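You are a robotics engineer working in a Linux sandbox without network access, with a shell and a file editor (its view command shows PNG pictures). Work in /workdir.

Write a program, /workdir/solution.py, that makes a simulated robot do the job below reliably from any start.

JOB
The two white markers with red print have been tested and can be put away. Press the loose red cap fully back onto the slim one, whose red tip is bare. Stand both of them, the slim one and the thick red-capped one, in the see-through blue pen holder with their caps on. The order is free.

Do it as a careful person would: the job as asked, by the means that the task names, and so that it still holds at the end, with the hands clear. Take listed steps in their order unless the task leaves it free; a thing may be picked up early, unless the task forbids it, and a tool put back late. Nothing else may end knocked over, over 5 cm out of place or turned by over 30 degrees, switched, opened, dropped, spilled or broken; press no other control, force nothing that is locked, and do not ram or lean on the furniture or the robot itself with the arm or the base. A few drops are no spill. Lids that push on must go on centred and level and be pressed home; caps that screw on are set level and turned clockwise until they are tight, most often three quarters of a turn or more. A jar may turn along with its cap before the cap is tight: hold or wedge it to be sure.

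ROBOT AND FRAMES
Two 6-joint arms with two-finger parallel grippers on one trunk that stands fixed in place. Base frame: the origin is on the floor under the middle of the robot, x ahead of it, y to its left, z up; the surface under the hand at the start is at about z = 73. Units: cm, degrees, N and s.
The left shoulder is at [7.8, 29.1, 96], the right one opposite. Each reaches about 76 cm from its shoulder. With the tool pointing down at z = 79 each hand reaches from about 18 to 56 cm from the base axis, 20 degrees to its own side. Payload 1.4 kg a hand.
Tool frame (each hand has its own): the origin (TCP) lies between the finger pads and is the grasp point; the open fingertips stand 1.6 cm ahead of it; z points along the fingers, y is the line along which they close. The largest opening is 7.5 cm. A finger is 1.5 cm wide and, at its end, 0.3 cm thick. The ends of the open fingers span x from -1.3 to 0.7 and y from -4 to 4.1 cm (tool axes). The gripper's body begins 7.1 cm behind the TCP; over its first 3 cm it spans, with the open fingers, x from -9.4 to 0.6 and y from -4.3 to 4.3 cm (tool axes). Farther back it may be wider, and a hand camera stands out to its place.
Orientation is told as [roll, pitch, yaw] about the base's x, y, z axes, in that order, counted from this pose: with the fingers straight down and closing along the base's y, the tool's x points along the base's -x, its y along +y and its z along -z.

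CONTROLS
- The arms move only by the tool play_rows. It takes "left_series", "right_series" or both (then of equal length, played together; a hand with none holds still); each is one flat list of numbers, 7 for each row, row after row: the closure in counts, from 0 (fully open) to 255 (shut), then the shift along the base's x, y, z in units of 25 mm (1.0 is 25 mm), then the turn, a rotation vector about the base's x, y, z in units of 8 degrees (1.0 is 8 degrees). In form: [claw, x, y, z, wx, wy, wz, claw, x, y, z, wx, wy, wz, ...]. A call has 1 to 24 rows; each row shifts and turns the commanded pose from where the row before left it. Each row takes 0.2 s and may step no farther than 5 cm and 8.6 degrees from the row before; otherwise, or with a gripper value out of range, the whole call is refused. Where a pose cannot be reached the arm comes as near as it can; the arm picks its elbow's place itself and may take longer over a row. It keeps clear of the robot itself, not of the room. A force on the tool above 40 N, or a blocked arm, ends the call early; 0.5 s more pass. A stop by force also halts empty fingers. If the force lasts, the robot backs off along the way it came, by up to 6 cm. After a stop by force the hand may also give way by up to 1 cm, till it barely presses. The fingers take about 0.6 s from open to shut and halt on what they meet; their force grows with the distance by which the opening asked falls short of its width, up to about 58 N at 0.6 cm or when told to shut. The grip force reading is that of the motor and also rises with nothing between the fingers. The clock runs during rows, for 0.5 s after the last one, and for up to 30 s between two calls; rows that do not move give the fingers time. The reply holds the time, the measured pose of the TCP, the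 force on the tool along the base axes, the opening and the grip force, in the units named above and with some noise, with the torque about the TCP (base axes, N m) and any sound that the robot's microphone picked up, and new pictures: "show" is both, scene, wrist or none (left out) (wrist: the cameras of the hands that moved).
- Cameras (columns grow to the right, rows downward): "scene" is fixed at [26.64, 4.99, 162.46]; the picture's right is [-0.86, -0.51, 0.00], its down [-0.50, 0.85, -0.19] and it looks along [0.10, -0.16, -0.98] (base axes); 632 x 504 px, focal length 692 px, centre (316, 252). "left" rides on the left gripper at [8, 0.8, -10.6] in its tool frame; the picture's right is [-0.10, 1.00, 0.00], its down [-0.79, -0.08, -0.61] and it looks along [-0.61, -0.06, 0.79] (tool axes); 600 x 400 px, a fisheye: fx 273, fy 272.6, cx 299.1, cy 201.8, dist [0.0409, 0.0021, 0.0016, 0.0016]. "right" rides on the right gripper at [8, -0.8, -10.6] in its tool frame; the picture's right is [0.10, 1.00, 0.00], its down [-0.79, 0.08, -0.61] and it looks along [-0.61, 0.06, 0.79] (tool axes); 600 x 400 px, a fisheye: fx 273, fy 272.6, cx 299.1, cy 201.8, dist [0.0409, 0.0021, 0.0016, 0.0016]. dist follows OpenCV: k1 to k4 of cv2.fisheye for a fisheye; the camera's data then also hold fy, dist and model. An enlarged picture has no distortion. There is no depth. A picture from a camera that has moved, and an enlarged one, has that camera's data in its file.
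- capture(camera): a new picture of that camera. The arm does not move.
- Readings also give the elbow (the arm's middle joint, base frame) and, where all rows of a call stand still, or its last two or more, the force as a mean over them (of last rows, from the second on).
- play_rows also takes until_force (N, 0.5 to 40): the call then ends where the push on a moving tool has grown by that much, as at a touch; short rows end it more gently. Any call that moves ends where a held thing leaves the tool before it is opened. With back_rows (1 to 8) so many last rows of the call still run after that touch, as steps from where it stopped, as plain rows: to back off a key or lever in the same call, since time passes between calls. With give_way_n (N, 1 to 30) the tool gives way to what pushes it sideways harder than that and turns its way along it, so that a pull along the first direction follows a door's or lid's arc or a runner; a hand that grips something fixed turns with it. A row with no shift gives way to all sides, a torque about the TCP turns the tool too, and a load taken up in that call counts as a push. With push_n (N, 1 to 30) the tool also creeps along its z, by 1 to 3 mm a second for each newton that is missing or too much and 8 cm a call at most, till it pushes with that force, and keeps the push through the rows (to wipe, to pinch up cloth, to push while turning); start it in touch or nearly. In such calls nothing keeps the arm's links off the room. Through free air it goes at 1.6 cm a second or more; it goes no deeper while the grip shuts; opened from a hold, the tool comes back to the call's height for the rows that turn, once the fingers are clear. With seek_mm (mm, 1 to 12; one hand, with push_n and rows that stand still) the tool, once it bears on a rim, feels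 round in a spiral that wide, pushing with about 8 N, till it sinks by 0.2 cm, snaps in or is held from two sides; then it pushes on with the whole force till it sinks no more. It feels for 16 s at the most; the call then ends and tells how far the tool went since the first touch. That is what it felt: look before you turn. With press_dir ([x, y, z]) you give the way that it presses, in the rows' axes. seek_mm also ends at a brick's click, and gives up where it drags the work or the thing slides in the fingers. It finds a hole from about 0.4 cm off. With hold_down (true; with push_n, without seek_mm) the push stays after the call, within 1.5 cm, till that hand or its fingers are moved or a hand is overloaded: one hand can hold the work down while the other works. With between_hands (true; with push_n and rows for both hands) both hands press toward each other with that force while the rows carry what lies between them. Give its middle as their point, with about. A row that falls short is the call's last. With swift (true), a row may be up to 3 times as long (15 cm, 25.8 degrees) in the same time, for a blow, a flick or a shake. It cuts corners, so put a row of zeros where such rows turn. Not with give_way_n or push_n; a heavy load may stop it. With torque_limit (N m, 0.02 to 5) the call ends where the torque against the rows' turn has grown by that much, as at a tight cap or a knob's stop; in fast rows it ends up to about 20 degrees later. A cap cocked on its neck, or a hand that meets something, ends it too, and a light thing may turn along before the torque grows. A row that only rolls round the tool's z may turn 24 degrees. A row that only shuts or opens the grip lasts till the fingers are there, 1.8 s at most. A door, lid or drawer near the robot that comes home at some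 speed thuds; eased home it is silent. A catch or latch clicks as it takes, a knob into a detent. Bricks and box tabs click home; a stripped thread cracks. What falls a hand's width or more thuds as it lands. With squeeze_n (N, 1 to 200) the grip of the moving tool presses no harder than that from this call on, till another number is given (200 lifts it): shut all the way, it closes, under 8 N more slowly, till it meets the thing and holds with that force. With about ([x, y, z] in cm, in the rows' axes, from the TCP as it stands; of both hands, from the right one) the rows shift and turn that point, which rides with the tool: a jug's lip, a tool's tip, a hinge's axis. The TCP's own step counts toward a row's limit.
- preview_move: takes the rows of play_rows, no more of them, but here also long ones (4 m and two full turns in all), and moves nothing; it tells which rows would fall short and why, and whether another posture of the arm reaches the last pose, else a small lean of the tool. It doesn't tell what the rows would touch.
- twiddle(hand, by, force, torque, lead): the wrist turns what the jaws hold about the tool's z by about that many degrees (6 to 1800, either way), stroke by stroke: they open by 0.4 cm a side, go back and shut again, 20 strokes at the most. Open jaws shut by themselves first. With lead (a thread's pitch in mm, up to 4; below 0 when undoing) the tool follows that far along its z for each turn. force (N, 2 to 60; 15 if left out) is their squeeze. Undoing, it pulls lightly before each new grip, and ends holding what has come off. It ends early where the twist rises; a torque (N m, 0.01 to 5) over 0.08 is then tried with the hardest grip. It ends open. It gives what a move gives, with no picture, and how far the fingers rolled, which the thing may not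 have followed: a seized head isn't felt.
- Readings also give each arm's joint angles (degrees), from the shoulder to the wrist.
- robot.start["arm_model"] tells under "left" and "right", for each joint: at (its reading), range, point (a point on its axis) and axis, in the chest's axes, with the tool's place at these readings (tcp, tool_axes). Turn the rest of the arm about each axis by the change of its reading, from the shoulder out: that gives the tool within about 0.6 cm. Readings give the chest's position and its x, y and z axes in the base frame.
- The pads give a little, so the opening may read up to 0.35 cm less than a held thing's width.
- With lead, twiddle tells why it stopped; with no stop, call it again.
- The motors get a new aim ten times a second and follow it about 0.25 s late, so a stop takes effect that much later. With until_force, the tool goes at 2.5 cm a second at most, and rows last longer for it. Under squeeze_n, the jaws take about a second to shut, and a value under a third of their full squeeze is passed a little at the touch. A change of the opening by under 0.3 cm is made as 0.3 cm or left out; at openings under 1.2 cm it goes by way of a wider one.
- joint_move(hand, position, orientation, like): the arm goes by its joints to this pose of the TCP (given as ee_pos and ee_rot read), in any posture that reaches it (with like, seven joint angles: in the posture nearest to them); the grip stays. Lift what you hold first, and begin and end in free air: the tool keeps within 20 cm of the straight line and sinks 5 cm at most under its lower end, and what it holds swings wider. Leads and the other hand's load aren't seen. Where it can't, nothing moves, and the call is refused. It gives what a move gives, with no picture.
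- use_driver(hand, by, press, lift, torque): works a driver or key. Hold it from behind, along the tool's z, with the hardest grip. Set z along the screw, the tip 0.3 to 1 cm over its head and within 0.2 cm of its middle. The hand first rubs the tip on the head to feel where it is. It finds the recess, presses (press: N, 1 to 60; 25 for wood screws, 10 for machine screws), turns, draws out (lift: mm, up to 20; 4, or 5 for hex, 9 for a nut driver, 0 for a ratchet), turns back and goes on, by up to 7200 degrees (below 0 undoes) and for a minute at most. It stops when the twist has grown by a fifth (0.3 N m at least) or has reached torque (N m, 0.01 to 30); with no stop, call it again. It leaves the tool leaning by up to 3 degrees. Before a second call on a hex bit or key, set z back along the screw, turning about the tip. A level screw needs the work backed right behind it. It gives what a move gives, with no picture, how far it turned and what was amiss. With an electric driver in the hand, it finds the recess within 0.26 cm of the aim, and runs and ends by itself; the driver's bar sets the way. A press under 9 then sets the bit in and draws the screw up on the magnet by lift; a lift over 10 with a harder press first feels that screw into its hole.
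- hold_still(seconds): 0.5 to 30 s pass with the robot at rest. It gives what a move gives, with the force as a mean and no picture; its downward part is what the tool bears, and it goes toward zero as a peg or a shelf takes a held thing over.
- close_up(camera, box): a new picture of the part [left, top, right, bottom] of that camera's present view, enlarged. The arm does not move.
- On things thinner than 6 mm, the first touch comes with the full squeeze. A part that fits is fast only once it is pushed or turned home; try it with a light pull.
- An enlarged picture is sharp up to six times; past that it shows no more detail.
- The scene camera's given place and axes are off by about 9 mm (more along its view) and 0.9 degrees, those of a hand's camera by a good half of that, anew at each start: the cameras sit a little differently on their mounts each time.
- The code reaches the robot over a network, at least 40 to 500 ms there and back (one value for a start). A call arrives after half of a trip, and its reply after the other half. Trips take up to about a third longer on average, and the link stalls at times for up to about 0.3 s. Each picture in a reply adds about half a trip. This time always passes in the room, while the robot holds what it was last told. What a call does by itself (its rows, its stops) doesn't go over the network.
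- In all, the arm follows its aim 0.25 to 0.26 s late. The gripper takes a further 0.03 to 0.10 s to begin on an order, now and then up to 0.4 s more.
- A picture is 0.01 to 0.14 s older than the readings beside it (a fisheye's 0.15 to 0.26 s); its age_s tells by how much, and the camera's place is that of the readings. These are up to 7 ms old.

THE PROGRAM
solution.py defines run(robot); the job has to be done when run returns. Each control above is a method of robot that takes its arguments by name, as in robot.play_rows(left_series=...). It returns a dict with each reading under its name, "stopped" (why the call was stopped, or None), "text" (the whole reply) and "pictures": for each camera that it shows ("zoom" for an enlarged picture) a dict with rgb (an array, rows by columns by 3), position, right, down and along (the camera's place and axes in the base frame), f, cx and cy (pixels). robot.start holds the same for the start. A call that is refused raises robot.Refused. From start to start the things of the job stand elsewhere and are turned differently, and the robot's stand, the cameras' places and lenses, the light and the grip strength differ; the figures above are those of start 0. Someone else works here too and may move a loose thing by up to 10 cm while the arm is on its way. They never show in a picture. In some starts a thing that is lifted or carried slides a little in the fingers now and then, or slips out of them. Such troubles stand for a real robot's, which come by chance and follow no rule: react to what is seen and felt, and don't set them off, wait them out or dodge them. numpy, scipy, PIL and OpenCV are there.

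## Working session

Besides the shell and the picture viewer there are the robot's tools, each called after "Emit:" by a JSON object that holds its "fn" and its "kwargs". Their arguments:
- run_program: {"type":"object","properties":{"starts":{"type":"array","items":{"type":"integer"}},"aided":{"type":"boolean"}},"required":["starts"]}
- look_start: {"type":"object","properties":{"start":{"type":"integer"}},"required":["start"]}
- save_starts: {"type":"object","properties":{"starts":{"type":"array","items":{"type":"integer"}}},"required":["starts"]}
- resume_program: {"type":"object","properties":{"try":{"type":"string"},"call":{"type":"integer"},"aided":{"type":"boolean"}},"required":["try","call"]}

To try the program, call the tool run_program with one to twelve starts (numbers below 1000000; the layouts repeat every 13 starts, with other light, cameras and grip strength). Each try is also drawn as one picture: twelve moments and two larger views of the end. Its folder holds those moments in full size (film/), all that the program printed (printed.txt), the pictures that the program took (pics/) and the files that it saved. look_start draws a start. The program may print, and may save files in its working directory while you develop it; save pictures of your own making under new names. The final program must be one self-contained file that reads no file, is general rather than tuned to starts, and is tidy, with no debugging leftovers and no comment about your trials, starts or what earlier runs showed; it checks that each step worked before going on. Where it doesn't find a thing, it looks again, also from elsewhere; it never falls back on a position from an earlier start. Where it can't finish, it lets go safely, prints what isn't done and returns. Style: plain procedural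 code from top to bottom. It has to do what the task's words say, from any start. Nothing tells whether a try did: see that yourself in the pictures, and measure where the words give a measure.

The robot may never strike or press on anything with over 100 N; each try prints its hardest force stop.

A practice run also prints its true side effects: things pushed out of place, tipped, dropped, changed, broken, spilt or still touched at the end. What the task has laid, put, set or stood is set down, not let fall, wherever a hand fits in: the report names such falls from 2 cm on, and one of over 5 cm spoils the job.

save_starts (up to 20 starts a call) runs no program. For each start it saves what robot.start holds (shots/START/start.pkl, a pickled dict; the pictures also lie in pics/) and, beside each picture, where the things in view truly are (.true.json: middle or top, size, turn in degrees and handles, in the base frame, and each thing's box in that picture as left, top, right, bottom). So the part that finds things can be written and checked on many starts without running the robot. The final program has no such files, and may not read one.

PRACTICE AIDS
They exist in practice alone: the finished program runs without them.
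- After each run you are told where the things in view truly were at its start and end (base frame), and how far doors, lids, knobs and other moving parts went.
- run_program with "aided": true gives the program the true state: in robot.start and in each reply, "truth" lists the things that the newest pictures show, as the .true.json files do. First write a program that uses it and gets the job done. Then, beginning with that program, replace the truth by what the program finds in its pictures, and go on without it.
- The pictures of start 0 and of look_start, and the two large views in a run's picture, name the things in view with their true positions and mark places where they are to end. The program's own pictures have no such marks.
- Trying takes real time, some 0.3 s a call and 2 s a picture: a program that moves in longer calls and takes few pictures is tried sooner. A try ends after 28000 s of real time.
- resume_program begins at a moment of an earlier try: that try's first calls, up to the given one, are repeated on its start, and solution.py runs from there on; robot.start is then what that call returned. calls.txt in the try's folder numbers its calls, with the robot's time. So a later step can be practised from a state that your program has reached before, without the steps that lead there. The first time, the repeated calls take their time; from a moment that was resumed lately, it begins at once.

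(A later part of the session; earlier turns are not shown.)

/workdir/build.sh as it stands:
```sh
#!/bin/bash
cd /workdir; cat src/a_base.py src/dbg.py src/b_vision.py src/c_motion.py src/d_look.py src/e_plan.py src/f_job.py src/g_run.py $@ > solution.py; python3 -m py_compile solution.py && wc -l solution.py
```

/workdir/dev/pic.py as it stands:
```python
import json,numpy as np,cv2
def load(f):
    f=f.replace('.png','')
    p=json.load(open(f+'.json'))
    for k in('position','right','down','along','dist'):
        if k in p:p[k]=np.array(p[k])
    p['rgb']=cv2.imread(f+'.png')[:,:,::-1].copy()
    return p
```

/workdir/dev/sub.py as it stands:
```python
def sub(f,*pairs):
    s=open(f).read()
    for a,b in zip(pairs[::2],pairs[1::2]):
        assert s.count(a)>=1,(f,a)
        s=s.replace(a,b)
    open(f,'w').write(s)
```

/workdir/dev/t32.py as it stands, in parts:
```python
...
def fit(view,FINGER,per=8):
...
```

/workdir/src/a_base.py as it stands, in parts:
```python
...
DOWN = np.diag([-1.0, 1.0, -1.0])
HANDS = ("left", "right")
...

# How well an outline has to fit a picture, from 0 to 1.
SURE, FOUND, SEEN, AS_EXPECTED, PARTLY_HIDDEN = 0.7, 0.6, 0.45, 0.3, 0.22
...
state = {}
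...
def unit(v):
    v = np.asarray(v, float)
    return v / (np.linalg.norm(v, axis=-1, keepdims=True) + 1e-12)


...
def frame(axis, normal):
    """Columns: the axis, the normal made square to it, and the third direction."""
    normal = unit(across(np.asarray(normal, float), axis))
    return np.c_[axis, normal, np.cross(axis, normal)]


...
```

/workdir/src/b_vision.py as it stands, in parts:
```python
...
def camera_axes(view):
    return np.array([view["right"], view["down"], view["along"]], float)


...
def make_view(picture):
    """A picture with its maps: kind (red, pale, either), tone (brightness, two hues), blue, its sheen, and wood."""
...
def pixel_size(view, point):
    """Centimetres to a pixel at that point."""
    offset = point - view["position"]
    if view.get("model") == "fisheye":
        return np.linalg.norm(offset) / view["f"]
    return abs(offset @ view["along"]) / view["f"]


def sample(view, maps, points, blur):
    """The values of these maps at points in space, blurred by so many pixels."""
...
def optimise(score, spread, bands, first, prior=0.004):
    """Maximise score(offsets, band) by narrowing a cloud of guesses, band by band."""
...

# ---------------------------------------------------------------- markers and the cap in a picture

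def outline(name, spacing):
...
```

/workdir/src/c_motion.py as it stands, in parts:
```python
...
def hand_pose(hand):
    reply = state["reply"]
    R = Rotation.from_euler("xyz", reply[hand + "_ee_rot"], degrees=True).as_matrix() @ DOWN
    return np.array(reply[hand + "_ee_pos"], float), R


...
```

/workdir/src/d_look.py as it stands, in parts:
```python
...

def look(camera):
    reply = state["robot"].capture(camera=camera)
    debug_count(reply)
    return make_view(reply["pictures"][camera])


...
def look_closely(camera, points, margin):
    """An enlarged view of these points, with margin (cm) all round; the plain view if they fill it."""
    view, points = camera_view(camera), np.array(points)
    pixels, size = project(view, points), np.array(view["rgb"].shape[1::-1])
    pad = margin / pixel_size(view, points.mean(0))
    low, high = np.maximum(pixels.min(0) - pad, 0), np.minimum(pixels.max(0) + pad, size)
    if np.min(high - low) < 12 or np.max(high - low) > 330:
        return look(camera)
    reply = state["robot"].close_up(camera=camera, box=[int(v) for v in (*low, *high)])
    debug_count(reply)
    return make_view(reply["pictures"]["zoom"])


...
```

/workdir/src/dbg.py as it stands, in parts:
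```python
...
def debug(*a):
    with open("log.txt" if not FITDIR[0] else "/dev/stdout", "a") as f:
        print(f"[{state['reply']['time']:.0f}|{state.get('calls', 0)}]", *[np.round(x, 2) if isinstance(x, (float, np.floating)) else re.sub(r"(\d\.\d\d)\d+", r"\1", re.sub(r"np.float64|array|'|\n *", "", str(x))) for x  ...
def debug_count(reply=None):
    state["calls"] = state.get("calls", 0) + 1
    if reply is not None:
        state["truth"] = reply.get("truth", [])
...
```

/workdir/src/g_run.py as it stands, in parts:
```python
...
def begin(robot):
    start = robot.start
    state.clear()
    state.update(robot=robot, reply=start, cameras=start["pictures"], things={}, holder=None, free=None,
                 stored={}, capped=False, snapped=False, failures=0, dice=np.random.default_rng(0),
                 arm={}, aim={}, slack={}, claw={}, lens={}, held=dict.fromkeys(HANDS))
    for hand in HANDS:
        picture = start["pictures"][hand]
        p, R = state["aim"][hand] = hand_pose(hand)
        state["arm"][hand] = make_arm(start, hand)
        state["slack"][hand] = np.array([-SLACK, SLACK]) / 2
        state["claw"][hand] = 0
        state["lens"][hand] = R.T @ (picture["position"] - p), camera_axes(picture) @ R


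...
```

```bash
cd /workdir && cat src/f_job.py
```

```text
# ---------------------------------------------------------------- taking and putting down

def pick(hand, held, side):
    """Take a thing off the desk with that grip, guided by the hand's camera."""
    name = held["name"]
    thing = state["things"][name]
    set_opening(hand, OPENING)
    if not travel(hand, raised(placing_pose(held, thing["foot"], thing["axis"], side), 7)):
        return False
    for spread, bands in [(1.3, [0.9, 0.5, 0.25, 0.12]), (0.4, [0.4, 0.2, 0.1, 0.06])]:
        view = look_closely(hand, ends(thing), 2.5 + 2 * spread)
        thing = fit_thing(view, thing, [spread, spread, 0.6] if not stands(thing) else [0.6, spread, spread],
                          [3, 3] if stands(thing) else [2 + 2 * spread, 2], bands)
        debug("   pick", show(thing), "at", hand_pose(hand)[0])
        if thing["score"] < SEEN:
            return False
        pose = placing_pose(held, thing["foot"], thing["axis"], side)
        if not steer(hand, raised(pose, 3 if spread > 1 else 1.5), 1.5):
            return False
    if not settle(hand, raised(pose, 1.5), 0.25, 2):
        return False
    if stands(thing):
        arrived = steer(hand, pose) and settle(hand, pose, 0.2, 2)
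        grip(hand, 0 if arrived else OPENING, 20)
    else:
        height = lower(hand, pose, 1.3)
        debug("   touch", height)
        arrived = height is not None and height < 1.45
    if arrived:
        grip(hand, 0)
    debug("   gap", finger_gap(hand))
    if not arrived or abs(finger_gap(hand) - 2 * RADIUS[name] + 0.1) > 0.35:
        grip(hand, OPENING)
        rise(hand, 5)
        return False
    del state["things"][name]
    state["held"][hand] = held
    rise(hand, 4.5)
    if state["held"][hand] and not check_grip(hand, 0.25):
        set_down(hand, pose)
    return state["held"][hand] is not None


def set_down(hand, pose):
    """From just above the pose, lower the held thing till the desk bears it, let go and rise."""
    steer(hand, raised(pose, 1.8))
    height = lower(hand, pose, 1.5)
    debug("   set down", height)
    relax(hand)
    state["held"][hand] = None
    grip(hand, OPENING)
    rise(hand, 5)


def put_down(hand, grips):
    """Put the held thing on a free part of the desk, if possible where one of the grips can take it."""
    place = best_place(hand, grips)
    debug("put down", place and place[0])
    if place and travel(hand, raised(place[1], 4)):
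        set_down(hand, place[1])
    return not state["held"][hand]


def take(name, grips):
    """Take the thing with one of the grips. Where none can reach it, lay it better for the next attempt."""
    thing = state["things"][name]
    grasp = best_grasp(thing, grips)
    debug("take", name, grasp)
    if grasp:
        return pick(*grasp[1:])
    holds = [(2.6, 100), (2.6, 112)] if stands(thing) else [(LENGTH[name] * part, slope) for part in (0.35, 0.5, 0.65)
                                                           for slope in (-15, 0, 20, 160, 180, 195)]
    grasp = best_grasp(thing, [(0.0, hand, grip_at(name, *hold)) for hand in HANDS if not state["held"][hand] for hold in holds])
    debug("stage", name, grasp)
    if grasp and pick(*grasp[1:]):
        put_down(grasp[1], grips)
    return False


def holding(name):
    """The hand that holds the thing, if any."""
    return next((hand for hand in HANDS if state["held"][hand] and state["held"][hand]["name"] == name), None)


def find_again(wanted, others=()):
    """Survey the desk for all that should lie on it, then for others. True if the holder and the wanted things are known."""
    names = [name for name in ("thick", "slim") if name not in state["stored"] and (name == "thick" or state["capped"])]
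    names += [] if state["capped"] else ["bare", "cap"]
    survey([name for name in (*names, *others) if not holding(name)], [name for name in wanted if not holding(name)])
    debug("SURVEY", state["holder"] and state["holder"]["top"], [show(t) for t in state["things"].values()])
    debug_truth("red ink", "slim permanent marker cap", "pen holder")
    return state["holder"] is not None and all(name in state["things"] or holding(name) for name in wanted)


# ---------------------------------------------------------------- the cap onto the slim marker

def take_marker_and_cap():
    """The cap into the left hand and the bare marker into the right."""
    if not find_again(["bare", "cap"]):
        return False
    if not holding("cap") and not take("cap", capping_grips() if stands(state["things"]["cap"]) else righting_grips()):
        return False
    if holding("cap") == "right" or state["held"]["left"]["axis"][2] > -0.8:
        put_down(holding("cap"), capping_grips())
        return False
    park("left")
    if not holding("bare"):
        take("bare", standing_grips())
    return holding("cap") == "left" and holding("bare") == "right"


def stand_marker(spot, side):
    """Stand the bare marker on its butt, still in the right hand, so that the desk takes the push."""
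    if not (travel("right", raised(placing_pose(state["held"]["right"], spot, UP, side), 4.5)) and check_grip("right")):
        return False
    pose = placing_pose(state["held"]["right"], spot, UP, side)
    height = lower("right", pose, 2) if steer("right", raised(pose, 3)) else None
    debug("stand", height)
    return height is not None and height > -1.8


def bring_cap(side):
    """Bring the cap roughly over the nib, by the left hand's camera. Returns the marker as that camera has it."""
    marker = in_hand("right")
    pose = placing_pose(state["held"]["left"], along(marker, NIB + 3), UP, side)
    beyond = unit(across(-pose[1][:, 0], UP))  # from here the cap does not hide the nib from the camera
    if not (travel("left", (pose[0] + 1.2 * beyond, pose[1])) and check_grip("left")):
        return None
    view = look_closely("left", [along(marker, 8), along(marker, NIB)], 5)
    normal = np.cross(UP, along(marker, NIB) - view["position"])
    marker = fit_thing(view, marker, [0.9, 1.6, 1.6], [4, 2], [0.25, 0.15, 0.08, 0.05], normal, (CLEAR, NIB))
    debug("   nib for left", show(marker), "for right", show(in_hand("right")))
    if marker["score"] < SEEN:
        return None
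    pose = placing_pose(state["held"]["left"], along(marker, NIB + 2.2), UP, side)
    return marker if settle("left", pose, 0.3, 2) else None


def sight_of_cap(camera, marker, cap, mouth, spread):
    """The marker as that hand's camera sees it, and the sight of the cap's mouth from the marker's axis at `mouth`.

    What the camera's own hand holds is well known; the other thing is searched within spread. None if one is not seen."""
    view = look_closely(camera, [along(marker, CLEAR), along(cap, 2.5)], 1 + 2 * spread)
    normal = np.cross(UP, along(marker, mouth) - view["position"])
    own, foreign = ([0.2, 0.15, 0.1], [1.5, 1]), ([spread] * 3, [4, 2])
    bands = [0.25, 0.15, 0.08, 0.04]
    marker_spread = ([0.05, spread / 2, 0.05], [0.2, 0.2]) if mouth < NIB else own if camera == "right" else foreign
    marker = fit_thing(view, marker, *marker_spread, bands, normal, (CLEAR, min(NIB, mouth - 0.6)))
    cap = fit_thing(view, cap, *(own if camera == "left" else foreign), bands, normal, (0, CLIP))
    debug("   sight", camera, show(marker), show(cap))
    if marker["score"] < AS_EXPECTED or cap["score"] < PARTLY_HIDDEN:
        return None
    point = along(marker, mouth)
    return marker, ((point if camera == "left" else cap["foot"]) - view["position"], cap["foot"] - point, cap["axis"] - marker["axis"])


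def thread_cap(marker_for_left):
    """Lead the cap's mouth over the nib, down the cone and onto the neck, sighting it with both cameras at each halt.

    Returns the marker's axis as the left hand has to follow it; None if the cap does not get onto the neck."""
    halts, tolerances = (NIB + 1, NIB - 0.5, NECK + 0.3, NECK - 0.6), (0.25, 0.15, 0.09)
    marker, skew = in_hand("right"), np.zeros(3)  # skew: how far the cap drifts aside for each centimetre that it rises
    mouth, halt, risen = NIB + 2.2, 0, 0.0
    cap = dict(in_hand("left"), foot=along(marker, mouth))
    for i in range(20):
        right = sight_of_cap("right", marker, cap, mouth, 0.3 if i else 0.7)
        left = sight_of_cap("left", marker_for_left, in_hand("left"), mouth, 0.3)
        if not (right and left):
            return None
        marker, marker_for_left, axis = right[0], left[0], right[0]["axis"]
        offset, lean = offset_by_sights([right[1], left[1]], 0.1)
        skew += across(along(marker, mouth) + offset - cap["foot"], axis) * risen / (risen ** 2 + 1.5)
        cap = make_thing("cap", along(marker, mouth) + offset, axis)
        mouth, miss, way = mouth + offset @ axis, across(offset, axis), unit(axis - skew)
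        debug("thread", "halt", halt, "mouth", mouth, "miss", miss, np.linalg.norm(miss), "lean", angle(axis + lean, axis), "way", way)
        debug_truth("red ink slim permanent marker", "slim permanent marker cap")
        if mouth < NECK - 0.3:
            state["held"]["right"] = to_tool(marker, hand_pose("right"))
            return way
        (p, R), pivot = hand_pose("left"), in_hand("left")["foot"]
        if halt < 2:  # lower down, too little of the marker shows to tell how the cap leans from it
            in_line = aligning(axis + lean, axis) @ R
        stuck = halt and mouth > halts[halt] + 0.3 or halt == 3
        centred = not stuck and np.linalg.norm(miss) < tolerances[halt] and np.linalg.norm(turn_vector(in_line @ R.T)) < 3
        onward = centred and mouth < halts[halt] + 0.4
        halt += 1 if onward else -1 if stuck else 0
        pose = pivot + in_line @ R.T @ (p - pivot) - miss + (halts[halt] - mouth) * way, in_line
        if not (lower("left", pose, 0, way) is not None if onward else settle("left", pose, 0.06, 3)):
            return None
        moved = in_hand("left")["foot"] - pivot
        risen = moved @ axis
        cap["foot"], mouth = cap["foot"] + moved + skew * risen, mouth + risen
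    return None


def cap_on_marker():
    """Does the right hand's camera show the cap on the marker that this hand holds?"""
    marker = in_hand("right")
    guess = make_thing("cap", along(marker, SHOULDER + 0.3), marker["axis"])
    view = look_closely("right", [along(marker, 8), along(guess, CAP_LENGTH)], 1)
    normal = np.cross(UP, guess["foot"] - view["position"])
    cap = fit_thing(view, guess, [0.5, 0.1, 0.1], [2, 1], [0.4, 0.2, 0.1, 0.05], normal)
    debug("   seat", show(cap), (cap["foot"] - marker["foot"]) @ marker["axis"])
    return cap["score"] > AS_EXPECTED


def press_cap(way):
    """Push the cap along the marker's axis, harder step by step till it is heard to snap, and ease off again."""
    state["snapped"] = False
    p, R = hand_pose("left")
    if lower("left", (p - 0.7 * way, R), 0, way) is None:
        return False
    start, mouth, drift = hand_pose("left"), in_hand("left")["foot"], np.zeros(3)
    for force in (7, 14, 21, 28):
        offset = start[0] - hand_pose("left")[0]
        drift += 0.5 * across(offset, way)
        pushed = push("left", (start[0] + drift - way * (offset @ way), start[1]), mouth, -force * way)
        debug("   press", force, hand_pose("left")[0] - start[0], "F", state["reply"]["left_ft_force"], "R", hand_pose("right")[0])
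        if not pushed or state["snapped"] and force > 20:
            break
    push("left", (start[0] - way * ((start[0] - hand_pose("left")[0]) @ way) / 2, start[1]), mouth, 0 * way)
    return state["snapped"]


def cap_marker():
    """One attempt to press the cap onto the slim marker and lay that down."""
    if not take_marker_and_cap():
        return False
    plan = best_capping()
    debug("capping", plan)
    if not plan:
        put_down("right", standing_grips())
        return False
    _, spot, marker_side, cap_side = plan
    if not stand_marker(spot, marker_side):
        return False
    debug_save("align", plan=plan)
    marker = bring_cap(cap_side)
    way = marker and thread_cap(marker)
    snapped = way is not None and press_cap(way)
    if snapped:
        state["held"]["left"] = None
        grip("left", OPENING)
    rise("left", 5.5, 1.0)
    state["capped"] = bool(snapped and (not holding("bare") or cap_on_marker()))
    debug_truth("red ink slim permanent marker", "slim permanent marker cap")
    park("left")
    if state["capped"] and holding("bare"):
        state["held"]["right"]["name"] = "slim"
        put_down("right", storing_grips("slim"))
    return state["capped"]


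# ---------------------------------------------------------------- a marker into the holder

def sight_of_holder(hand, offset):
    """The other hand's sight of the carried marker's butt from a compartment's mouth; None if it does not see both."""
    marker, known = in_hand(hand), state["holder"]
    view = look_closely(other_hand(hand), [known["top"], along(marker, 9)], 7)
    holder = fit_holder(view, known["top"], 7, 3, known["spin"])
    seen = fit_upright_marker(view, dict(marker, foot=marker["foot"] + 0.5 * (holder["top"] - known["top"])))
    debug("   watch", holder, show(seen), "own", show(marker))
    debug_truth("red ink", "pen holder")
    if holder["score"] < FOUND or seen["score"] < SEEN or np.linalg.norm(seen["foot"] - holder["top"]) > 12.5:
        return None
    upright = aligning(holder["axis"], UP)
    offset = turn(UP, holder["spin"] - known["spin"]) @ offset
    return upright @ (seen["foot"] - view["position"]), upright @ (seen["foot"] - holder["top"]) - offset, upright @ seen["axis"] - UP


def enter_holder(hand, offset, side, lookouts):
    """Bring the marker's butt through a compartment's mouth. Returns the tool's pose for the butt at the rim, or None."""
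    for _ in range(3):
        sights = [travel(other_hand(hand), pose) and sight_of_holder(hand, offset) for pose in lookouts]
        if not all(sights) or not state["held"][hand]:
            return None
        lookouts = lookouts[::-1]
        miss, lean = offset_by_sights(sights, 0.4)
        butt = in_hand(hand)["foot"]
        if np.linalg.norm((butt - miss - state["holder"]["top"] - offset)[:2]) > 4:
            return None
        held = to_tool(make_thing(state["held"][hand]["name"], butt, UP + lean), hand_pose(hand))
        pose = placing_pose(held, butt - miss, UP, side)
        if not (steer(hand, raised(pose, max(miss[2], 1.5))) and settle(hand, raised(pose, 1.5), 0.25, 2)):
            return None
        sight = state["held"][hand] and sight_of_holder(hand, offset)
        if not sight:
            return None
        expected = to_base(held, hand_pose(hand))["foot"] - to_base(held, pose)["foot"]
        surprise = across(sight[1] - expected, unit(sight[0]))
        debug("enter", "miss", miss, "surprise", surprise)
        if np.linalg.norm(surprise) < 0.9:
            pose = pose[0] - surprise, pose[1]
            height = lower(hand, pose, 1.8, UP, 0.5)
            debug("   rim", height)
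            debug_truth("red ink", "pen holder")
            if height is None or height < -1.5:
                return height and pose
            rise(hand, 2)
    return None


def stand_in_holder(hand, bottom):
    """Lower the marker to the holder's floor, let go and draw back. False if it does not get down."""
    for height in (6.5, 4, 1.5):
        if not steer(hand, raised(bottom, height)) or hand_pose(hand)[0][2] > bottom[0][2] + height + 0.8:
            break
    height = lower(hand, bottom, 1.5)
    debug("   floor", height)
    debug_truth("red ink", "pen holder")
    if state["held"][hand] and hand_pose(hand)[0][2] > bottom[0][2] + 1.8:
        return False
    relax(hand)
    state["held"][hand] = None
    grip(hand, OPENING - 0.8)
    p, R = hand_pose(hand)
    steer(hand, (p - 5 * R[:, 2] + UP, R))
    return True


def seen_in_holder(camera, name):
    """Does the camera show the marker's cap standing out of its compartment?"""
    top = state["holder"]["top"]
    guess = make_thing(name, top + state["stored"][name] - (RIM - HOLDER_FLOOR) * UP, UP)
    view = look_closely(camera, [top, top + 4 * UP], 7)
    normal = np.cross(UP, top - view["position"])
    fit = fit_thing(view, guess, [1.2, 1.8, 1.0], [8, 5], [0.9, 0.5, 0.25, 0.12], normal, (10.3, LENGTH[name]))
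    debug("   in holder", camera, show(fit))
    return fit["score"] > SEEN


def store_marker(name):
    """One attempt to stand a capped marker in the holder."""
    if not find_again([name]):
        return False
    if not holding(name) and not take(name, storing_grips(name)):
        return False
    hand = holding(name)
    watcher = other_hand(hand)
    plan = best_insertion(hand, state["held"][hand])
    debug("insertion", hand, plan)
    if plan:
        _, offset, side = plan
        over = placing_pose(state["held"][hand], state["holder"]["top"] + offset + (7.5 if state["stored"] else 5) * UP, UP, side)
        plan = best_lookouts(watcher, over)
        debug("lookouts", plan and [plan[0], plan[1][0], plan[2][0]])
    if not plan:
        put_down(hand, storing_grips(name))
        return False
    if not (travel(hand, over) and check_grip(hand)):
        return False
    debug_save("insert", plan=plan)
    set_opening(watcher, 7.5)
    at_rim = enter_holder(hand, offset, side, plan[1:])
    released = at_rim and stand_in_holder(hand, raised(at_rim, HOLDER_FLOOR - RIM))
    if released:
        state["stored"][name] = offset
    elif state["held"][hand]:
        rise(hand, max(0.0, over[0][2] - hand_pose(hand)[0][2]))
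    confirmed = released and seen_in_holder(watcher, name)
    park(watcher)
    return confirmed or (released and name not in look_for_strays([name]))


def look_for_strays(names):
    """Which of these markers lie on the desk after all? They no longer count as stored."""
    find_again([], names)
    strays = [name for name in names if name in state["things"]]
    for name in strays:
        del state["stored"][name]
    return strays
```

```bash
cd /workdir && cat dev/t32.py; cat dev/log.sh; cat dev/faults.py; cat dev/sub.py; cat dev/refit.py
```

```text
exec(open('/workdir/dev/refit.py').read())
V=[(n,h,make_view(v)) for n,h,v in pickle.load(open('/tmp/fingers.pkl','rb'))]
FINGER=np.array([(0.7,2.2,-4.5),(0.7,1.0,-1.0),(0.7,0.25,1.6),(0.7,0,1.6),(-0.8,0,1.6),(-2.0,0,-0.5),(-4.5,0,-3.5)])
def fit(view,FINGER,per=8):
    edge=np.concatenate([a+(b-a)*(np.arange(per)[:,None]+0.5)/per for a,b in zip(FINGER,FINGER[1:])]); tan=np.repeat(np.diff(FINGER,axis=0),per,0)
    pts=np.concatenate([(edge+[0,3.75,0])*[1,s,1] for s in(-1,1)]); tan=np.concatenate([tan*[1,s,1]*s for s in(-1,1)])
    nor=unit(np.cross(pts-view['position'],tan)); pixel=pixel_size(view,np.zeros(3))
    def score(x,band):
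        o,i=(sample(view,['rgb'],pts-x[:,None]+s*band*nor,0.5*band/pixel)[0].sum(-1) for s in(1,-1))
        return ((o-i)/(o+i+30)).mean(1)
    x,sc=optimise(score,[0.4]*3,[0.4,0.2,0.1,0.06],800,0.001)
    return x,sc,pts,nor
if __name__=='__main__':
    X=[fit(v,FINGER) for n,h,v in V]; xs=np.array([x[0] for x in X]); print(xs.mean(0),xs.std(0),np.percentile([x[1] for x in X],[0,5,50,100]))
    xs-=xs.mean(0); acc=[0,0]
    a,b=np.meshgrid(np.arange(0,720)/80,2.5-np.arange(720)/80)
    for (n,h,v),x in zip(V,xs):
        v['d']=ramp(v['rgb'].astype(np.float32).sum(-1),50,150).astype(np.float32)
        for s in(-1,1):
            for i,P in enumerate([np.dstack([0*a+0.7,s*(3.75+a-3),b]),np.dstack([2-a,0*a+3.75*s,b])]):
                acc[i]=acc[i]+sample(v,['d'],P-x,0.5)[0]/len(V)/2
    o=[]
    for i,x in enumerate(acc):
        x=cv2.cvtColor((x*255).astype(np.uint8),cv2.COLOR_GRAY2BGR);x[abs(x[...,0].astype(int)-110)<10]=(0,0,255)
        for k in range(-6,3):cv2.line(x,(0,int((2.5-k)*80)),(720,int((2.5-k)*80)),(0,120,0));cv2.putText(x,str(k),(2,int((2.5-k)*80)),0,.5,(0,255,0))
        for k in (range(-3,6) if i==0 else range(-7,3)):
            c=int((k+3)*80) if i==0 else int((2-k)*80);cv2.line(x,(c,0),(c,720),(0,120,0));cv2.putText(x,str(k),(c,14),0,.5,(0,255,0))
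        o.append(x)
    cv2.imwrite('/tmp/m.png',np.hstack(o))
#!/bin/bash
f=$(ls runs/$1/log.txt runs/$1/*/log.txt runs/$1/printed.txt 2>/dev/null | head -1)
grep -v "steer\|KEYS\|stops so far: ., the hardest at .. N.$\|find scene\|   holder {\| seam \| watch \|travel" $f | sed 's/name: //g; s/, score: 1.0//g; s/axis: //g; s/foot: //g; s/[()]//g; s/  */ /g' | cut -c1-${2:-200}


# ---- practice only: let go of things on purpose to exercise the recovery paths
FAULT = {"list": None}
def _fault(kind):
    if kind in FAULT["list"]:
        FAULT["list"].remove(kind); debug("FAULT", kind); return True
def _let_slip(hand):
    state["robot"].play_rows(**{hand + "_series": [255 * (1 - 2.6 / 7.5), 0, 0, 0, 0, 0, 0] * 3}); debug_count()
    state["robot"].play_rows(**{hand + "_series": [255, 0, 0, 0, 0, 0, 0] * 3}); debug_count()
    play(hand, [], 1)
_rise = rise
def rise(hand, height, step=1.5):
    ok = _rise(hand, height, step)
    held = state["held"][hand]
    if held and height == 4.5 and _fault(held["name"] + "_lift"):
        if held["name"] == "cap":
            p, R = hand_pose(hand); a = np.random.default_rng(FAULT["seed"]).uniform(0, 360)
            steer(hand, (p - 1.5 * UP, turn(heading(a), 24) @ R))
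        _let_slip(hand)
    return ok
_check_grip = check_grip
def check_grip(hand, sideways=0.07):
    held = state["held"][hand]
    if held and sideways == 0.07 and _fault(held["name"] + "_over"):
        _let_slip(hand)
    return _check_grip(hand, sideways)
_stand_in_holder = stand_in_holder
def stand_in_holder(hand, bottom):
    if _fault(state["held"][hand]["name"] + "_inside"):
        _let_slip(hand)
    return _stand_in_holder(hand, bottom)
_press_cap = press_cap
def press_cap(way):
    if _fault("cap_threaded"):
        _let_slip("left")
    return _press_cap(way) if state["held"]["left"] else False
_run = run
def run(robot):
    key = int(abs(robot.start["pictures"]["scene"]["position"][0]) * 1000) % 1000
    FAULT["seed"] = key
    FAULT["list"] = list(PLANS[key % len(PLANS)])
    state["reply"] = robot.start
    debug("FAULTS", FAULT["list"])
    _run(robot)
def sub(f,*pairs):
    s=open(f).read()
    for a,b in zip(pairs[::2],pairs[1::2]):
        assert s.count(a)>=1,(f,a)
        s=s.replace(a,b)
    open(f,'w').write(s)
import sys,pickle,glob,os,json; sys.path.insert(0,'/workdir/dev')
exec(''.join(open(f'/workdir/src/{n}.py').read() for n in('a_base','dbg','b_vision')))
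from pic import load
os.system('rm -rf /tmp/f; mkdir /tmp/f'); FITDIR[0]='/tmp/f/'
_c={}
def case(run,n):
    """view and args of fit n of a run"""
    d=glob.glob(f'/workdir/runs/{run}*')[0]
    pos,cx,f,chk,a=pickle.load(open(f'{d}/arg_{n:03d}.pkl','rb'))
    if d not in _c: _c[d]=[(j[:-5],json.load(open(j))) for j in sorted(glob.glob(d+'/pics/*.json')) if 'true' not in j]
    for p,j in _c[d]:
        if np.allclose(j['position'],pos,atol=0.02) and abs(j['f']-f)<0.5:
            v=load(p)
            if int(v['rgb'][::7,::7].astype(int).sum())==chk: return make_view(v),a
    raise KeyError(n)
```

```bash
cd /workdir && python3 - <<'E'
exec(open('dev/sub.py').read())
sub('src/a_base.py','''# How well an outline''','''# The edge of a fully open finger as the hand's camera sees it, in the tool frame.
FINGER = np.array([(0.88, 5.63, -4.82), (0.93, 4.22, -1.62), (0.91, 3.78, 1.02), (0.75, 3.58, 1.2),
                   (-0.22, 3.53, 1.03), (-1.96, 3.57, -0.87), (-3.97, 3.68, -3.33)])

# How well an outline''')
E
python3 - <<'E'
import sys; sys.argv=['x']
__name__='m'
exec(open('/workdir/dev/t32.py').read())
F0=np.array([(0.85,1.98,-4.72),(0.9,0.57,-1.52),(0.88,0.13,1.12),(0.72,-0.07,1.3),(-0.25,-0.12,1.13),(-1.99,-0.08,-0.77),(-4.0,0.03,-3.23)])
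X=[fit(v,F0) for n,h,v in V]
xs=np.array([x[0] for x in X])
for h in ('left','right'):
    m=np.array([v[1]==h for v in V]); print(h,m.sum(),xs[m].mean(0),xs[m].std(0))
print(np.percentile([x[1] for x in X],[0,5,50,100]))
print([ (n,h,np.round(x,2)) for (n,h,v),x in zip(V,xs) if '306' in str(n)])
E
```

```text
left 46 [-0.09  0.04  0.29] [0.44 0.32 0.41]
right 46 [ 0.07  0.14 -0.08] [0.42 0.29 0.45]
[0.34 0.37 0.44 0.53]
[(306, 'left', array([ 0.82, -0.35,  0.45])), (306, 'right', array([0.15, 0.13, 0.25]))]
```

```bash
cd /workdir && python3 - <<'E'
exec(open('dev/sub.py').read())
sub('src/a_base.py','''FINGER = np.array([(0.88, 5.63, -4.82), (0.93, 4.22, -1.62), (0.91, 3.78, 1.02), (0.75, 3.58, 1.2),
                   (-0.22, 3.53, 1.03), (-1.96, 3.57, -0.87), (-3.97, 3.68, -3.33)])''','''FINGER = np.array([(0.85, 5.73, -4.81), (0.9, 4.32, -1.61), (0.88, 3.88, 1.03), (0.72, 3.68, 1.21),
                   (-0.25, 3.63, 1.04), (-1.99, 3.67, -0.86), (-4.0, 3.78, -3.32)])''')
sub('src/b_vision.py','''# ---------------------------------------------------------------- markers and the cap in a picture
''','''def mount_error(view, pose):
    """How far a hand's camera sits from its given place, in the tool frame, by where it sees the dark open fingers."""
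    edge = np.concatenate([a + (b - a) * (np.arange(8)[:, None] + 0.5) / 8 for a, b in zip(FINGER, FINGER[1:])])
    ways, mirror = np.repeat(np.diff(FINGER, axis=0), 8, 0), np.array([1, -1, 1])
    points = pose[0] + np.r_[edge, edge * mirror] @ pose[1].T
    outward = unit(np.cross(points - view["position"], np.r_[ways, -ways * mirror] @ pose[1].T))
    pixel = pixel_size(view, pose[0])

    def contrast(x, band):
        shifted = points - (x @ pose[1].T)[:, None]
        outer, inner = (sample(view, ["rgb"], shifted + side * band * outward, 0.5 * band / pixel)[0].sum(-1) for side in (1, -1))
        return np.mean((outer - inner) / (outer + inner + 30), 1)

    error, score = optimise(contrast, [0.4] * 3, [0.4, 0.2, 0.1, 0.06], 800, 0.001)
    debug("mount", error, score)
    return error if score > 0.25 else np.zeros(3)


# ---------------------------------------------------------------- markers and the cap in a picture
''')
sub('src/d_look.py','''def look(camera):
    reply = state["robot"].capture(camera=camera)
    debug_count(reply)
    return make_view(reply["pictures"][camera])
''','''def mounted_view(camera, picture):
    """The view of a new picture, from where its camera truly sits."""
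    view = make_view(picture)
    if camera in HANDS:
        view["position"] += hand_pose(camera)[1] @ state["mount"][camera]
    return view


def look(camera):
    reply = state["robot"].capture(camera=camera)
    debug_count(reply)
    return mounted_view(camera, reply["pictures"][camera])
''','''    return make_view(reply["pictures"]["zoom"])''','''    return mounted_view(camera, reply["pictures"]["zoom"])''')
sub('src/g_run.py','''claw={}, lens={}, held''','''claw={}, mount={}, lens={}, held''','''        state["lens"][hand] = R.T @ (picture["position"] - p), camera_axes(picture) @ R''','''        state["mount"][hand] = mount_error(make_view(picture), (p, R))
        state["lens"][hand] = R.T @ (picture["position"] - p) + state["mount"][hand], camera_axes(picture) @ R''')
E
cat > /tmp/t.py <<'E'
exec(open('/workdir/dev/refit.py').read())
import time
state['reply']={'time':0}
for n in (0,1,2,3,7,11):
    s=pickle.load(open(f'/workdir/shots/{n}/start.pkl','rb'))
    for h in HANDS:
        R=Rotation.from_euler("xyz", s[h + "_ee_rot"], degrees=True).as_matrix() @ DOWN
        t=time.time();mount_error(make_view(s['pictures'][h]),(np.array(s[h+'_ee_pos']),R));print(time.time()-t)
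E
python3 /tmp/t.py; dev/log.sh 023_start300 170 | sed -n '1,200p' | grep -n -B25 -A14 "STOP"
```

```text
0.10000181198120117
0.09665203094482422
0.09338641166687012
0.09151291847229004
0.09237432479858398
0.09611392021179199
0.08971214294433594
0.08896732330322266
0.09047126770019531
0.08917427062988281
0.0860743522644043
0.08581805229187012
43-[156|95] set down 0.07
44-[161|98] FAILED cap_marker 
45-[165|103] widths [1.35, 1.22]
46-[165|103] SURVEY [59.43 -1.71 83.9 ] [bare mid [50.64 -6.69 73.65] axis [-0.01 -1. 0. ] score 0.96, cap mid [33.27 4.73 73.66] axis [0.5 0.87 0. ] score 0.96]
47-[165|103] TRUTH thick [61.6, -2.8, 80.0] y-129 t0; slim [50.0, -6.6, 73.6] y180 t90; cap [32.6, 4.8, 73.6] y150 t90
48-[165|103] take cap 0.67, left, {cap, [2.45, 0. , 3. ], [-0.81, 0. , -0.59]}, [-0.87, 0.5 , 0. ]
49-[172|105] pick cap mid [32.64 4.36 73.83] axis [ 0.5 0.87 -0. ] score 0.93 at [34.17 6.31 81.88]
50-[175|107] pick cap mid [32.58 4.33 73.86] axis [ 0.5 0.87 -0. ] score 0.90 at [33.58 5.58 77.84]
51-[187|115] touch -0.26
52-[188|116] gap 1.29
53-[190|118] grip left {cap, [2.45, 0. , 3. ], [-0.81, 0. , -0.59]} -> {cap, [ 2.49, -0.2 , 3.03], [-0.81, -0. , -0.59], score: 0.95} gap 1.29
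54-[190|118] put down 0.37
55-[211|128] set down -0.03
56-[216|131] FAILED cap_marker 
57-[220|136] SURVEY [59.43 -1.71 83.9 ] [bare mid [50.64 -6.69 73.65] axis [-0.01 -1. 0. ] score 0.96, cap mid [33.92 2.09 75.15] axis [0. 0. 1.] score 0.94]
58-[220|136] TRUTH thick [61.6, -2.8, 80.0] y-129 t0; slim [50.0, -6.6, 73.6] y180 t90; cap [33.4, 2.0, 75.1] y-84 t0
59-[220|136] take cap 0.00, left, {cap, [0.75, 0. , 3.6 ], [-0.37, 0. , -0.93]}, [ 0.98, -0.17, 0. ]
60-[228|138] pick cap mid [32.97 1.46 75.21] axis [-0. 0.01 1. ] score 0.94 at [33.97 3. 83.71]
61-[230|140] pick cap mid [32.91 1.48 75.33] axis [-0.01 0.01 1. ] score 0.92 at [33.17 2.02 79.75]
62-[239|144] gap 1.29
63-[241|146] grip left {cap, [0.75, 0. , 3.6 ], [-0.37, 0. , -0.93]} -> {cap, [ 0.71, -0.3 , 3.51], [-0.37, 0. , -0.93], score: 0.95} gap 1.29
64-[246|147] take bare 1.64, right, {bare, [-7.35, 0. , 3.57], [ 0.94, 0. , -0.34]}, [-0.96, 0.01, -0.29]
65-[250|149] pick bare mid [50.51 -6.76 73.14] axis [-0.08 -1. 0.02] score 0.92 at [50.63 -8.52 82.13]
66-[253|151] pick bare mid [50.81 -6.88 73.14] axis [-0.08 -1. 0.03] score 0.72 at [49.87 -8.47 76.85]
67-[263|158] touch 0.8
68:[265|159] STOP stopped in row 1 right hand: the force on the tool passed its limit at 40 N the readings are from after the stop; the commanded pose is now the measured on
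69-[265|159] TEXT [stops so far: 1, the hardest at 40 N, stopped in row 1 right hand: the force on the tool passed its limit at 40 N the readings are from after the stop; th
70-[265|159] gap 1.98
71-[268|161] FAILED cap_marker 
72-[272|165] SURVEY [59.43 -1.71 83.9 ] [bare mid [51.84 -6.43 73.65] axis [ 0.02 -1. 0. ] score 0.96]
73-[272|165] TRUTH thick [61.6, -2.8, 80.0] y-129 t0; slim [51.2, -6.3, 73.6] y-179 t90; cap [31.3, 23.8, 86.2] y15 t13; holder [58.8, -1.6, 78.4] y71 t0
74-[272|165] take bare 2.17, right, {bare, [-7.35, 0. , 3.57], [ 0.94, 0. , -0.34]}, [-0.96, -0.02, -0.29]
75-[278|167] pick bare mid [51.7 -6.52 73.14] axis [-0.05 -1. 0.03] score 0.93 at [51.73 -8.53 82.33]
76-[281|169] pick bare mid [51.96 -6.6 73.17] axis [-0.06 -1. 0.03] score 0.70 at [50.99 -7.96 76.72]
77-[292|176] touch 0.76
78-[294|177] gap 1.14
79-[296|179] grip right {bare, [-7.35, 0. , 3.57], [ 0.94, 0. , -0.34]} -> {bare, [-6.59, -0.93, 3.83], [ 0.92, 0.01, -0.39], score: 0.64} gap 1.14
80-[296|179] capping 0.92, [35., 10., 73.], [0.87, 0.5 , 0. ], [ 0.77, -0.64, 0. ]
81-[305|182] grip right {bare, [-6.59, -0.93, 3.83], [ 0.92, 0.01, -0.39], score: 0.64} -> {bare, [-6.61, -0.96, 3.82], [ 0.93, 0.01, -0.38], score: 0.59} gap 1.14
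82-[321|193] stand 0.07
```

```bash
cd /workdir && dev/log.sh 023_start301 190 | grep -v "stops so far" | awk -F'[|\\]]' '$2>=60 && $2<=135'; echo ......; dev/log.sh 023_start301 190 | grep -v "stops so far" | awk -F'[|\\]]' '$2>=265 && $2<=330'
```

```text
[72|60] pick cap mid [29.4 2.81 74.84] axis [0.01 0.03 1. ] score 0.90 at [28.89 3.25 83.62]
[74|62] pick cap mid [29.59 2.76 74.9 ] axis [0.02 0.03 1. ] score 0.78 at [29.62 3.16 79.53]
[80|66] gap 1.42
[81|67] FAULT cap_lift
[87|71] DROPPED left
[87|71] FAILED cap_marker 
[90|76] widths [1.38, 1.2]
[90|76] SURVEY [47.88 -2.87 83.9 ] [bare mid [39.11 -6.49 73.65] axis [-0. -1. 0.] score 0.96, cap mid [30.88 4.36 73.66] axis [-0.61 0.79 0. ] score 0.93]
[90|76] TRUTH thick [50.9, -1.7, 80.0] y-137 t0; slim [40.0, -6.6, 73.6] y180 t90; cap [31.9, 4.3, 73.6] y38 t90; holder [48.6, -3.0, 78.4] y45 t0
[90|76] take cap None
[90|76] stage cap 0.13, right, {cap, [-3.09, 0. , 1. ], [ 1., 0., -0.]}, [0.79, 0.61, 0. ]
[95|78] pick cap mid [31.04 4.28 72.55] axis [-0.6 0.8 0.02] score 0.96 at [30.48 5.17 82.31]
[97|80] pick cap mid [31.31 3.65 72.5 ] axis [-0.6 0.8 0.04] score 0.85 at [30.46 5.1 76.33]
[102|84] touch 1.51
[102|84] gap 3.98
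[104|86] FAILED cap_marker 
[108|91] widths [1.38, 1.19]
[108|91] SURVEY [47.89 -2.87 83.9 ] [bare mid [39.11 -6.49 73.65] axis [-0. -1. 0.] score 0.96, cap mid [30.81 4.3 73.66] axis [-0.6 0.8 0. ] score 0.93]
[108|91] TRUTH thick [50.9, -1.7, 80.0] y-137 t0; slim [40.0, -6.6, 73.6] y180 t90; cap [31.8, 4.2, 73.6] y37 t90; holder [48.6, -3.0, 78.4] y45 t0
[108|91] take cap None
[108|91] stage cap 0.14, right, {cap, [-3.09, 0. , 1. ], [ 1., 0., -0.]}, [0.8, 0.6, 0. ]
[112|93] pick cap mid [30.87 4.2 72.51] axis [-0.58 0.81 0.02] score 0.96 at [30.35 5.3 82.61]
[114|95] pick cap mid [31.18 3.58 72.52] axis [-0.58 0.81 0.04] score 0.85 at [30.22 4.96 76.22]
[118|99] touch 1.48
[118|99] gap 3.98
[121|101] FAILED cap_marker 
[124|106] widths [1.38, 1.2]
[124|106] SURVEY [47.89 -2.87 83.9 ] [bare mid [39.11 -6.49 73.65] axis [-0. -1. 0.] score 0.96, cap mid [30.81 4.3 73.66] axis [-0.6 0.8 0. ] score 0.93]
[124|106] TRUTH thick [50.9, -1.7, 80.0] y-137 t0; slim [40.0, -6.6, 73.6] y180 t90; cap [31.8, 4.2, 73.6] y37 t90; holder [48.6, -3.0, 78.4] y45 t0
[124|106] take cap None
[124|106] stage cap 0.07, left, {cap, [-3.09, 0. , 1. ], [ 1., 0., -0.]}, [0.8, 0.6, 0. ]
[129|108] pick cap mid [31.56 4.59 73.39] axis [-0.63 0.78 0. ] score 0.96 at [30.47 4.73 82.13]
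[131|110] pick cap mid [31.69 4.18 73.21] axis [-0.64 0.77 0.02] score 0.80 at [30.96 5.46 77.27]
[138|116] touch 0.6
[139|117] gap 1.26
[141|119] grip left {cap, [-3.09, 0. , 1. ], [ 1., 0., -0.]} -> {cap, [-3.17, -0.66, 0.99], [ 1. , -0.01, 0. ], score: 0.34} gap 1.26
[141|119] put down 0.81
[152|127] set down 0.08
[155|130] FAILED cap_marker 
[159|135] widths [1.21, 1.36]
[159|135] SURVEY [47.89 -2.88 83.9 ] [bare mid [39.11 -6.49 73.65] axis [-0. -1. 0.] score 0.96, cap mid [32.05 5.47 73.66] axis [0.58 0.82 0. ] score 0.89]
[159|135] TRUTH thick [50.9, -1.7, 80.0] y-137 t0; slim [40.0, -6.6, 73.6] y180 t90; cap [33.0, 5.4, 73.6] y-34 t90; holder [48.6, -3.0, 78.4] y45 t0
[159|135] take cap 0.69, left, {cap, [2.45, 0. , 3. ], [-0.81, 0. , -0.59]}, [-0.82, 0.58, 0. ]
......
[319|267] set down -0.37
[326|274] SURVEY [47.88 -2.88 83.9 ] [slim mid [ 32.5 -15.43 73.65] axis [ 0.01 -1. 0. ] score 0.94]
[326|274] TRUTH thick [50.9, -1.7, 80.0] y-137 t0; slim [33.5, -15.0, 73.7] y-179 t90; cap [33.6, -20.1, 73.6] y1 t90; holder [48.6, -3.0, 78.4] y45 t0
[326|274] take slim 1.27, right, {slim, [11.43, 0. , 4.36], [-0.96, 0. , -0.28]}, [1. , 0.01, 0. ]
[330|276] pick slim mid [ 33.02 -15.34 72.98] axis [-0. -1. -0.02] score 0.94 at [ 32.61 -20.95 81.92]
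[332|278] pick slim mid [ 32.87 -15.76 72.93] axis [-0. -1. -0.03] score 0.94 at [ 33.1 -20.77 76.94]
[337|282] touch 1.44
[338|283] gap 1.34
[340|284] FAULT slim_lift
[344|287] DROPPED right
[344|287] FAILED store_marker slim,
[347|291] SURVEY [47.88 -2.87 83.9 ] [slim mid [ 32.23 -15.43 73.65] axis [ 0.02 -1. 0. ] score 0.94]
[347|291] TRUTH thick [50.9, -1.7, 80.0] y-137 t0; slim [33.2, -15.0, 73.7] y-179 t90; cap [33.4, -20.1, 73.6] y1 t90; holder [48.6, -3.0, 78.4] y45 t0
[347|291] take slim 1.61, right, {slim, [11.43, 0. , 4.36], [-0.96, 0. , -0.28]}, [ 0.99, 0.02, -0.16]
[352|293] pick slim mid [ 32.47 -15.26 73.26] axis [-0. -1. -0.04] score 0.88 at [ 32.67 -21.03 81.83]
[354|295] pick slim mid [ 32.27 -15.66 73.14] axis [-0.01 -1. -0.05] score 0.90 at [ 32.33 -20.46 77.18]
[360|302] touch 1.5
[360|302] gap 3.96
[363|304] FAILED store_marker slim,
[366|308] SURVEY [47.89 -2.88 83.9 ] [slim mid [ 32.24 -15.43 73.65] axis [ 0.02 -1. 0. ] score 0.94]
[366|308] TRUTH thick [50.9, -1.7, 80.0] y-137 t0; slim [33.2, -15.0, 73.7] y-179 t90; cap [33.4, -20.1, 73.6] y1 t90; holder [48.6, -3.0, 78.4] y45 t0
[366|308] take slim 1.28, right, {slim, [11.43, 0. , 4.36], [-0.96, 0. , -0.28]}, [1. , 0.02, 0. ]
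[371|310] pick slim mid [ 32.76 -15.32 73.01] axis [ 0.01 -1. -0.02] score 0.95 at [ 32.45 -21.04 81.95]
[373|312] pick slim mid [ 32.57 -15.64 72.94] axis [ 0.01 -1. -0.02] score 0.94 at [ 32.94 -20.74 76.68]
[379|318] touch 1.37
[380|319] gap 1.34
[382|321] grip right {slim, [11.43, 0. , 4.36], [-0.96, 0. , -0.28]} -> {slim, [11.18, -0.74, 4.76], [-0.98, -0. , -0.22], score: 0.82} gap 1.34
[382|321] insertion right 1.38, [ 1.4 , -2.02, 0. ], [-0.94, 0.34, 0. ]
[382|321] lookouts [3.90, [31.54, -2.84, 98.36], [45.23, 4.53, 95.57]]
[389|324] grip right {slim, [11.18, -0.74, 4.76], [-0.98, -0. , -0.22], score: 0.82} -> {slim, [11.28, -0.69, 4.8 ], [-0.98, 0. , -0.22], score: 0.47} gap 1.33
[393|326] TRUTH thick [50.9, -1.7, 80.0] y-137 t0; slim [48.4, -5.7, 96.0] y-44 t2; holder [48.6, -3.0, 78.4] y45 t0
[397|328] TRUTH thick [50.9, -1.7, 80.0] y-137 t0; slim [48.4, -5.7, 96.0] y-44 t1; holder [48.6, -3.0, 78.4] y45 t0
[397|328] offset [-1.65 -0.72 5.87] resid [ 0. 0.03 0. -0.03] tilts [ 0.1 -2.63] lean [ 2.39 -0.11 -0. ]
```

```bash
cd /workdir && dev/log.sh 023_start302 230 | grep -v "stops so far" | awk -F'[|\\]]' '$2>=75 && $2<=100'; echo ......; dev/log.sh 023_start302 190 | grep -v "stops so far" | awk -F'[|\\]]' '$2>=195 && $2<=250'
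```

```text
[110|76] pick cap mid [31.01 -2.42 74.14] axis [-0.19 0.98 0. ] score 0.85 at [31.11 -1.96 81.7 ]
[112|78] pick cap mid [30.94 -2.31 74.25] axis [-0.19 0.98 -0. ] score 0.80 at [30.81 -0.92 78.33]
[122|85] touch -0.25
[123|86] gap 1.4
[124|87] TEXT [right hand out of reach, approached as far as the arm can: row 3 row 3: joint 4 at its end 1 is at the shoulder; short by 1.1 cm and 0.0 degrees]
[124|88] grip right {cap, [2.45, 0. , 3. ], [-0.81, 0. , -0.59]} -> {cap, [ 2.49, -0.41, 3.03], [-0.81, 0. , -0.59], score: 0.94} gap 1.4
[124|88] put down 0.44
[138|94] set down 0.39
[142|97] FAILED cap_marker 
......
[280|198] SURVEY [50.39 -5.54 83.9 ] [slim mid [ 37.18 -19.12 73.65] axis [-0.53 0.85 0. ] score 0.93]
[280|198] TRUTH thick [50.3, -2.2, 80.0] y-130 t0; slim [37.1, -18.5, 73.7] y31 t90; cap [34.5, -14.1, 73.7] y32 t90; holder [50.2, -4.5, 78.4] y12 t0
[280|198] take slim 1.09, right, {slim, [10.85, 0. , 5.96], [-0.91, 0. , -0.41]}, [-0.85, -0.53, 0. ]
[286|200] pick slim mid [ 36.79 -17.81 73.76] axis [-0.51 0.86 0.02] score 0.96 at [ 34.6 -13.68 82.79]
[288|202] pick slim mid [ 36.75 -17.83 73.83] axis [-0.51 0.86 0.02] score 0.89 at [ 33.73 -13.51 77.93]
[298|210] touch -0.46
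[299|211] gap 1.4
[301|213] grip right {slim, [10.85, 0. , 5.96], [-0.91, 0. , -0.41]} -> {slim, [10.89, -0.31, 6.03], [-0.9 , 0. , -0.43], score: 0.80} gap 1.4
[301|213] insertion right 0.93, [ 0.06, -2.46, 0. ], [-0.94, 0.34, 0. ]
[301|213] lookouts [3.79, [34.32, -2.69, 98.33], [46.65, 4.8 , 98. ]]
[308|215] grip right {slim, [10.89, -0.31, 6.03], [-0.9 , 0. , -0.43], score: 0.80} -> {slim, [10.98, -0.26, 6.06], [-0.9 , -0. , -0.44], score: 0.68} gap 1.4
[311|217] TRUTH thick [50.3, -2.2, 80.0] y-130 t0; slim [50.3, -6.7, 97.6] y-52 t1; holder [50.2, -4.5, 78.4] y12 t0
[315|219] TRUTH thick [50.3, -2.2, 80.0] y-130 t0; slim [50.3, -6.8, 97.6] y-52 t1; holder [50.2, -4.5, 78.4] y12 t0
[315|219] offset [-0.44 1.29 7.71] resid [ 0.01 0.06 0. -0.06] tilts [ 4.44 -0.41] lean [ 1.29 -4.07 -0. ]
[319|222] TRUTH thick [50.3, -2.2, 80.0] y-130 t0; slim [50.6, -7.9, 91.4] y-51 t5; holder [50.2, -4.5, 78.4] y12 t0
[325|224] FAILED store_marker slim,
[328|227] SURVEY [50.39 -5.54 83.9 ] []
[328|227] TRUTH thick [50.3, -2.2, 80.0] y-130 t0; slim [27.1, -23.6, 84.7] y-111 t52; cap [31.1, -23.6, 87.9] y-90 t52; holder [50.2, -4.5, 78.4] y12 t0
[328|227] insertion right 0.94, [ 0.06, -2.46, 0. ], [-1., 0., 0.]
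[328|227] lookouts [4.25, [ 37.1 , -0.68, 100.46], [46.64, 4.8 , 98. ]]
[333|229] grip right {slim, [10.98, -0.26, 6.06], [-0.9 , -0. , -0.44], score: 0.68} -> {slim, [10.95, -0.22, 6.02], [-0.9 , -0. , -0.44], score: 0.68} gap 1.4
[337|231] TRUTH thick [50.3, -2.2, 80.0] y-130 t0; slim [50.1, -6.8, 98.4] y-32 t2; holder [50.2, -4.5, 78.4] y12 t0
[340|233] TRUTH thick [50.3, -2.2, 80.0] y-130 t0; slim [50.1, -6.8, 98.4] y-32 t2; holder [50.2, -4.5, 78.4] y12 t0
[340|233] offset [-0.29 0.13 7.98] resid [-0. -0.09 -0. 0.08] tilts [-1.68 -0. ] lean [-0.27 1.62 0. ]
[345|236] TRUTH thick [50.3, -2.2, 80.0] y-130 t0; slim [50.6, -7.4, 91.9] y-31 t1; holder [50.2, -4.5, 78.4] y12 t0
[345|236] enter miss [-0.29 0.13 7.98] surprise [ 0.14 -0.18 0.34]
[355|245] rim -1.81
[355|245] TRUTH thick [50.3, -2.2, 80.0] y-130 t0; slim [50.6, -7.4, 91.9] y-31 t1; holder [50.2, -4.5, 78.4] y12 t0
```

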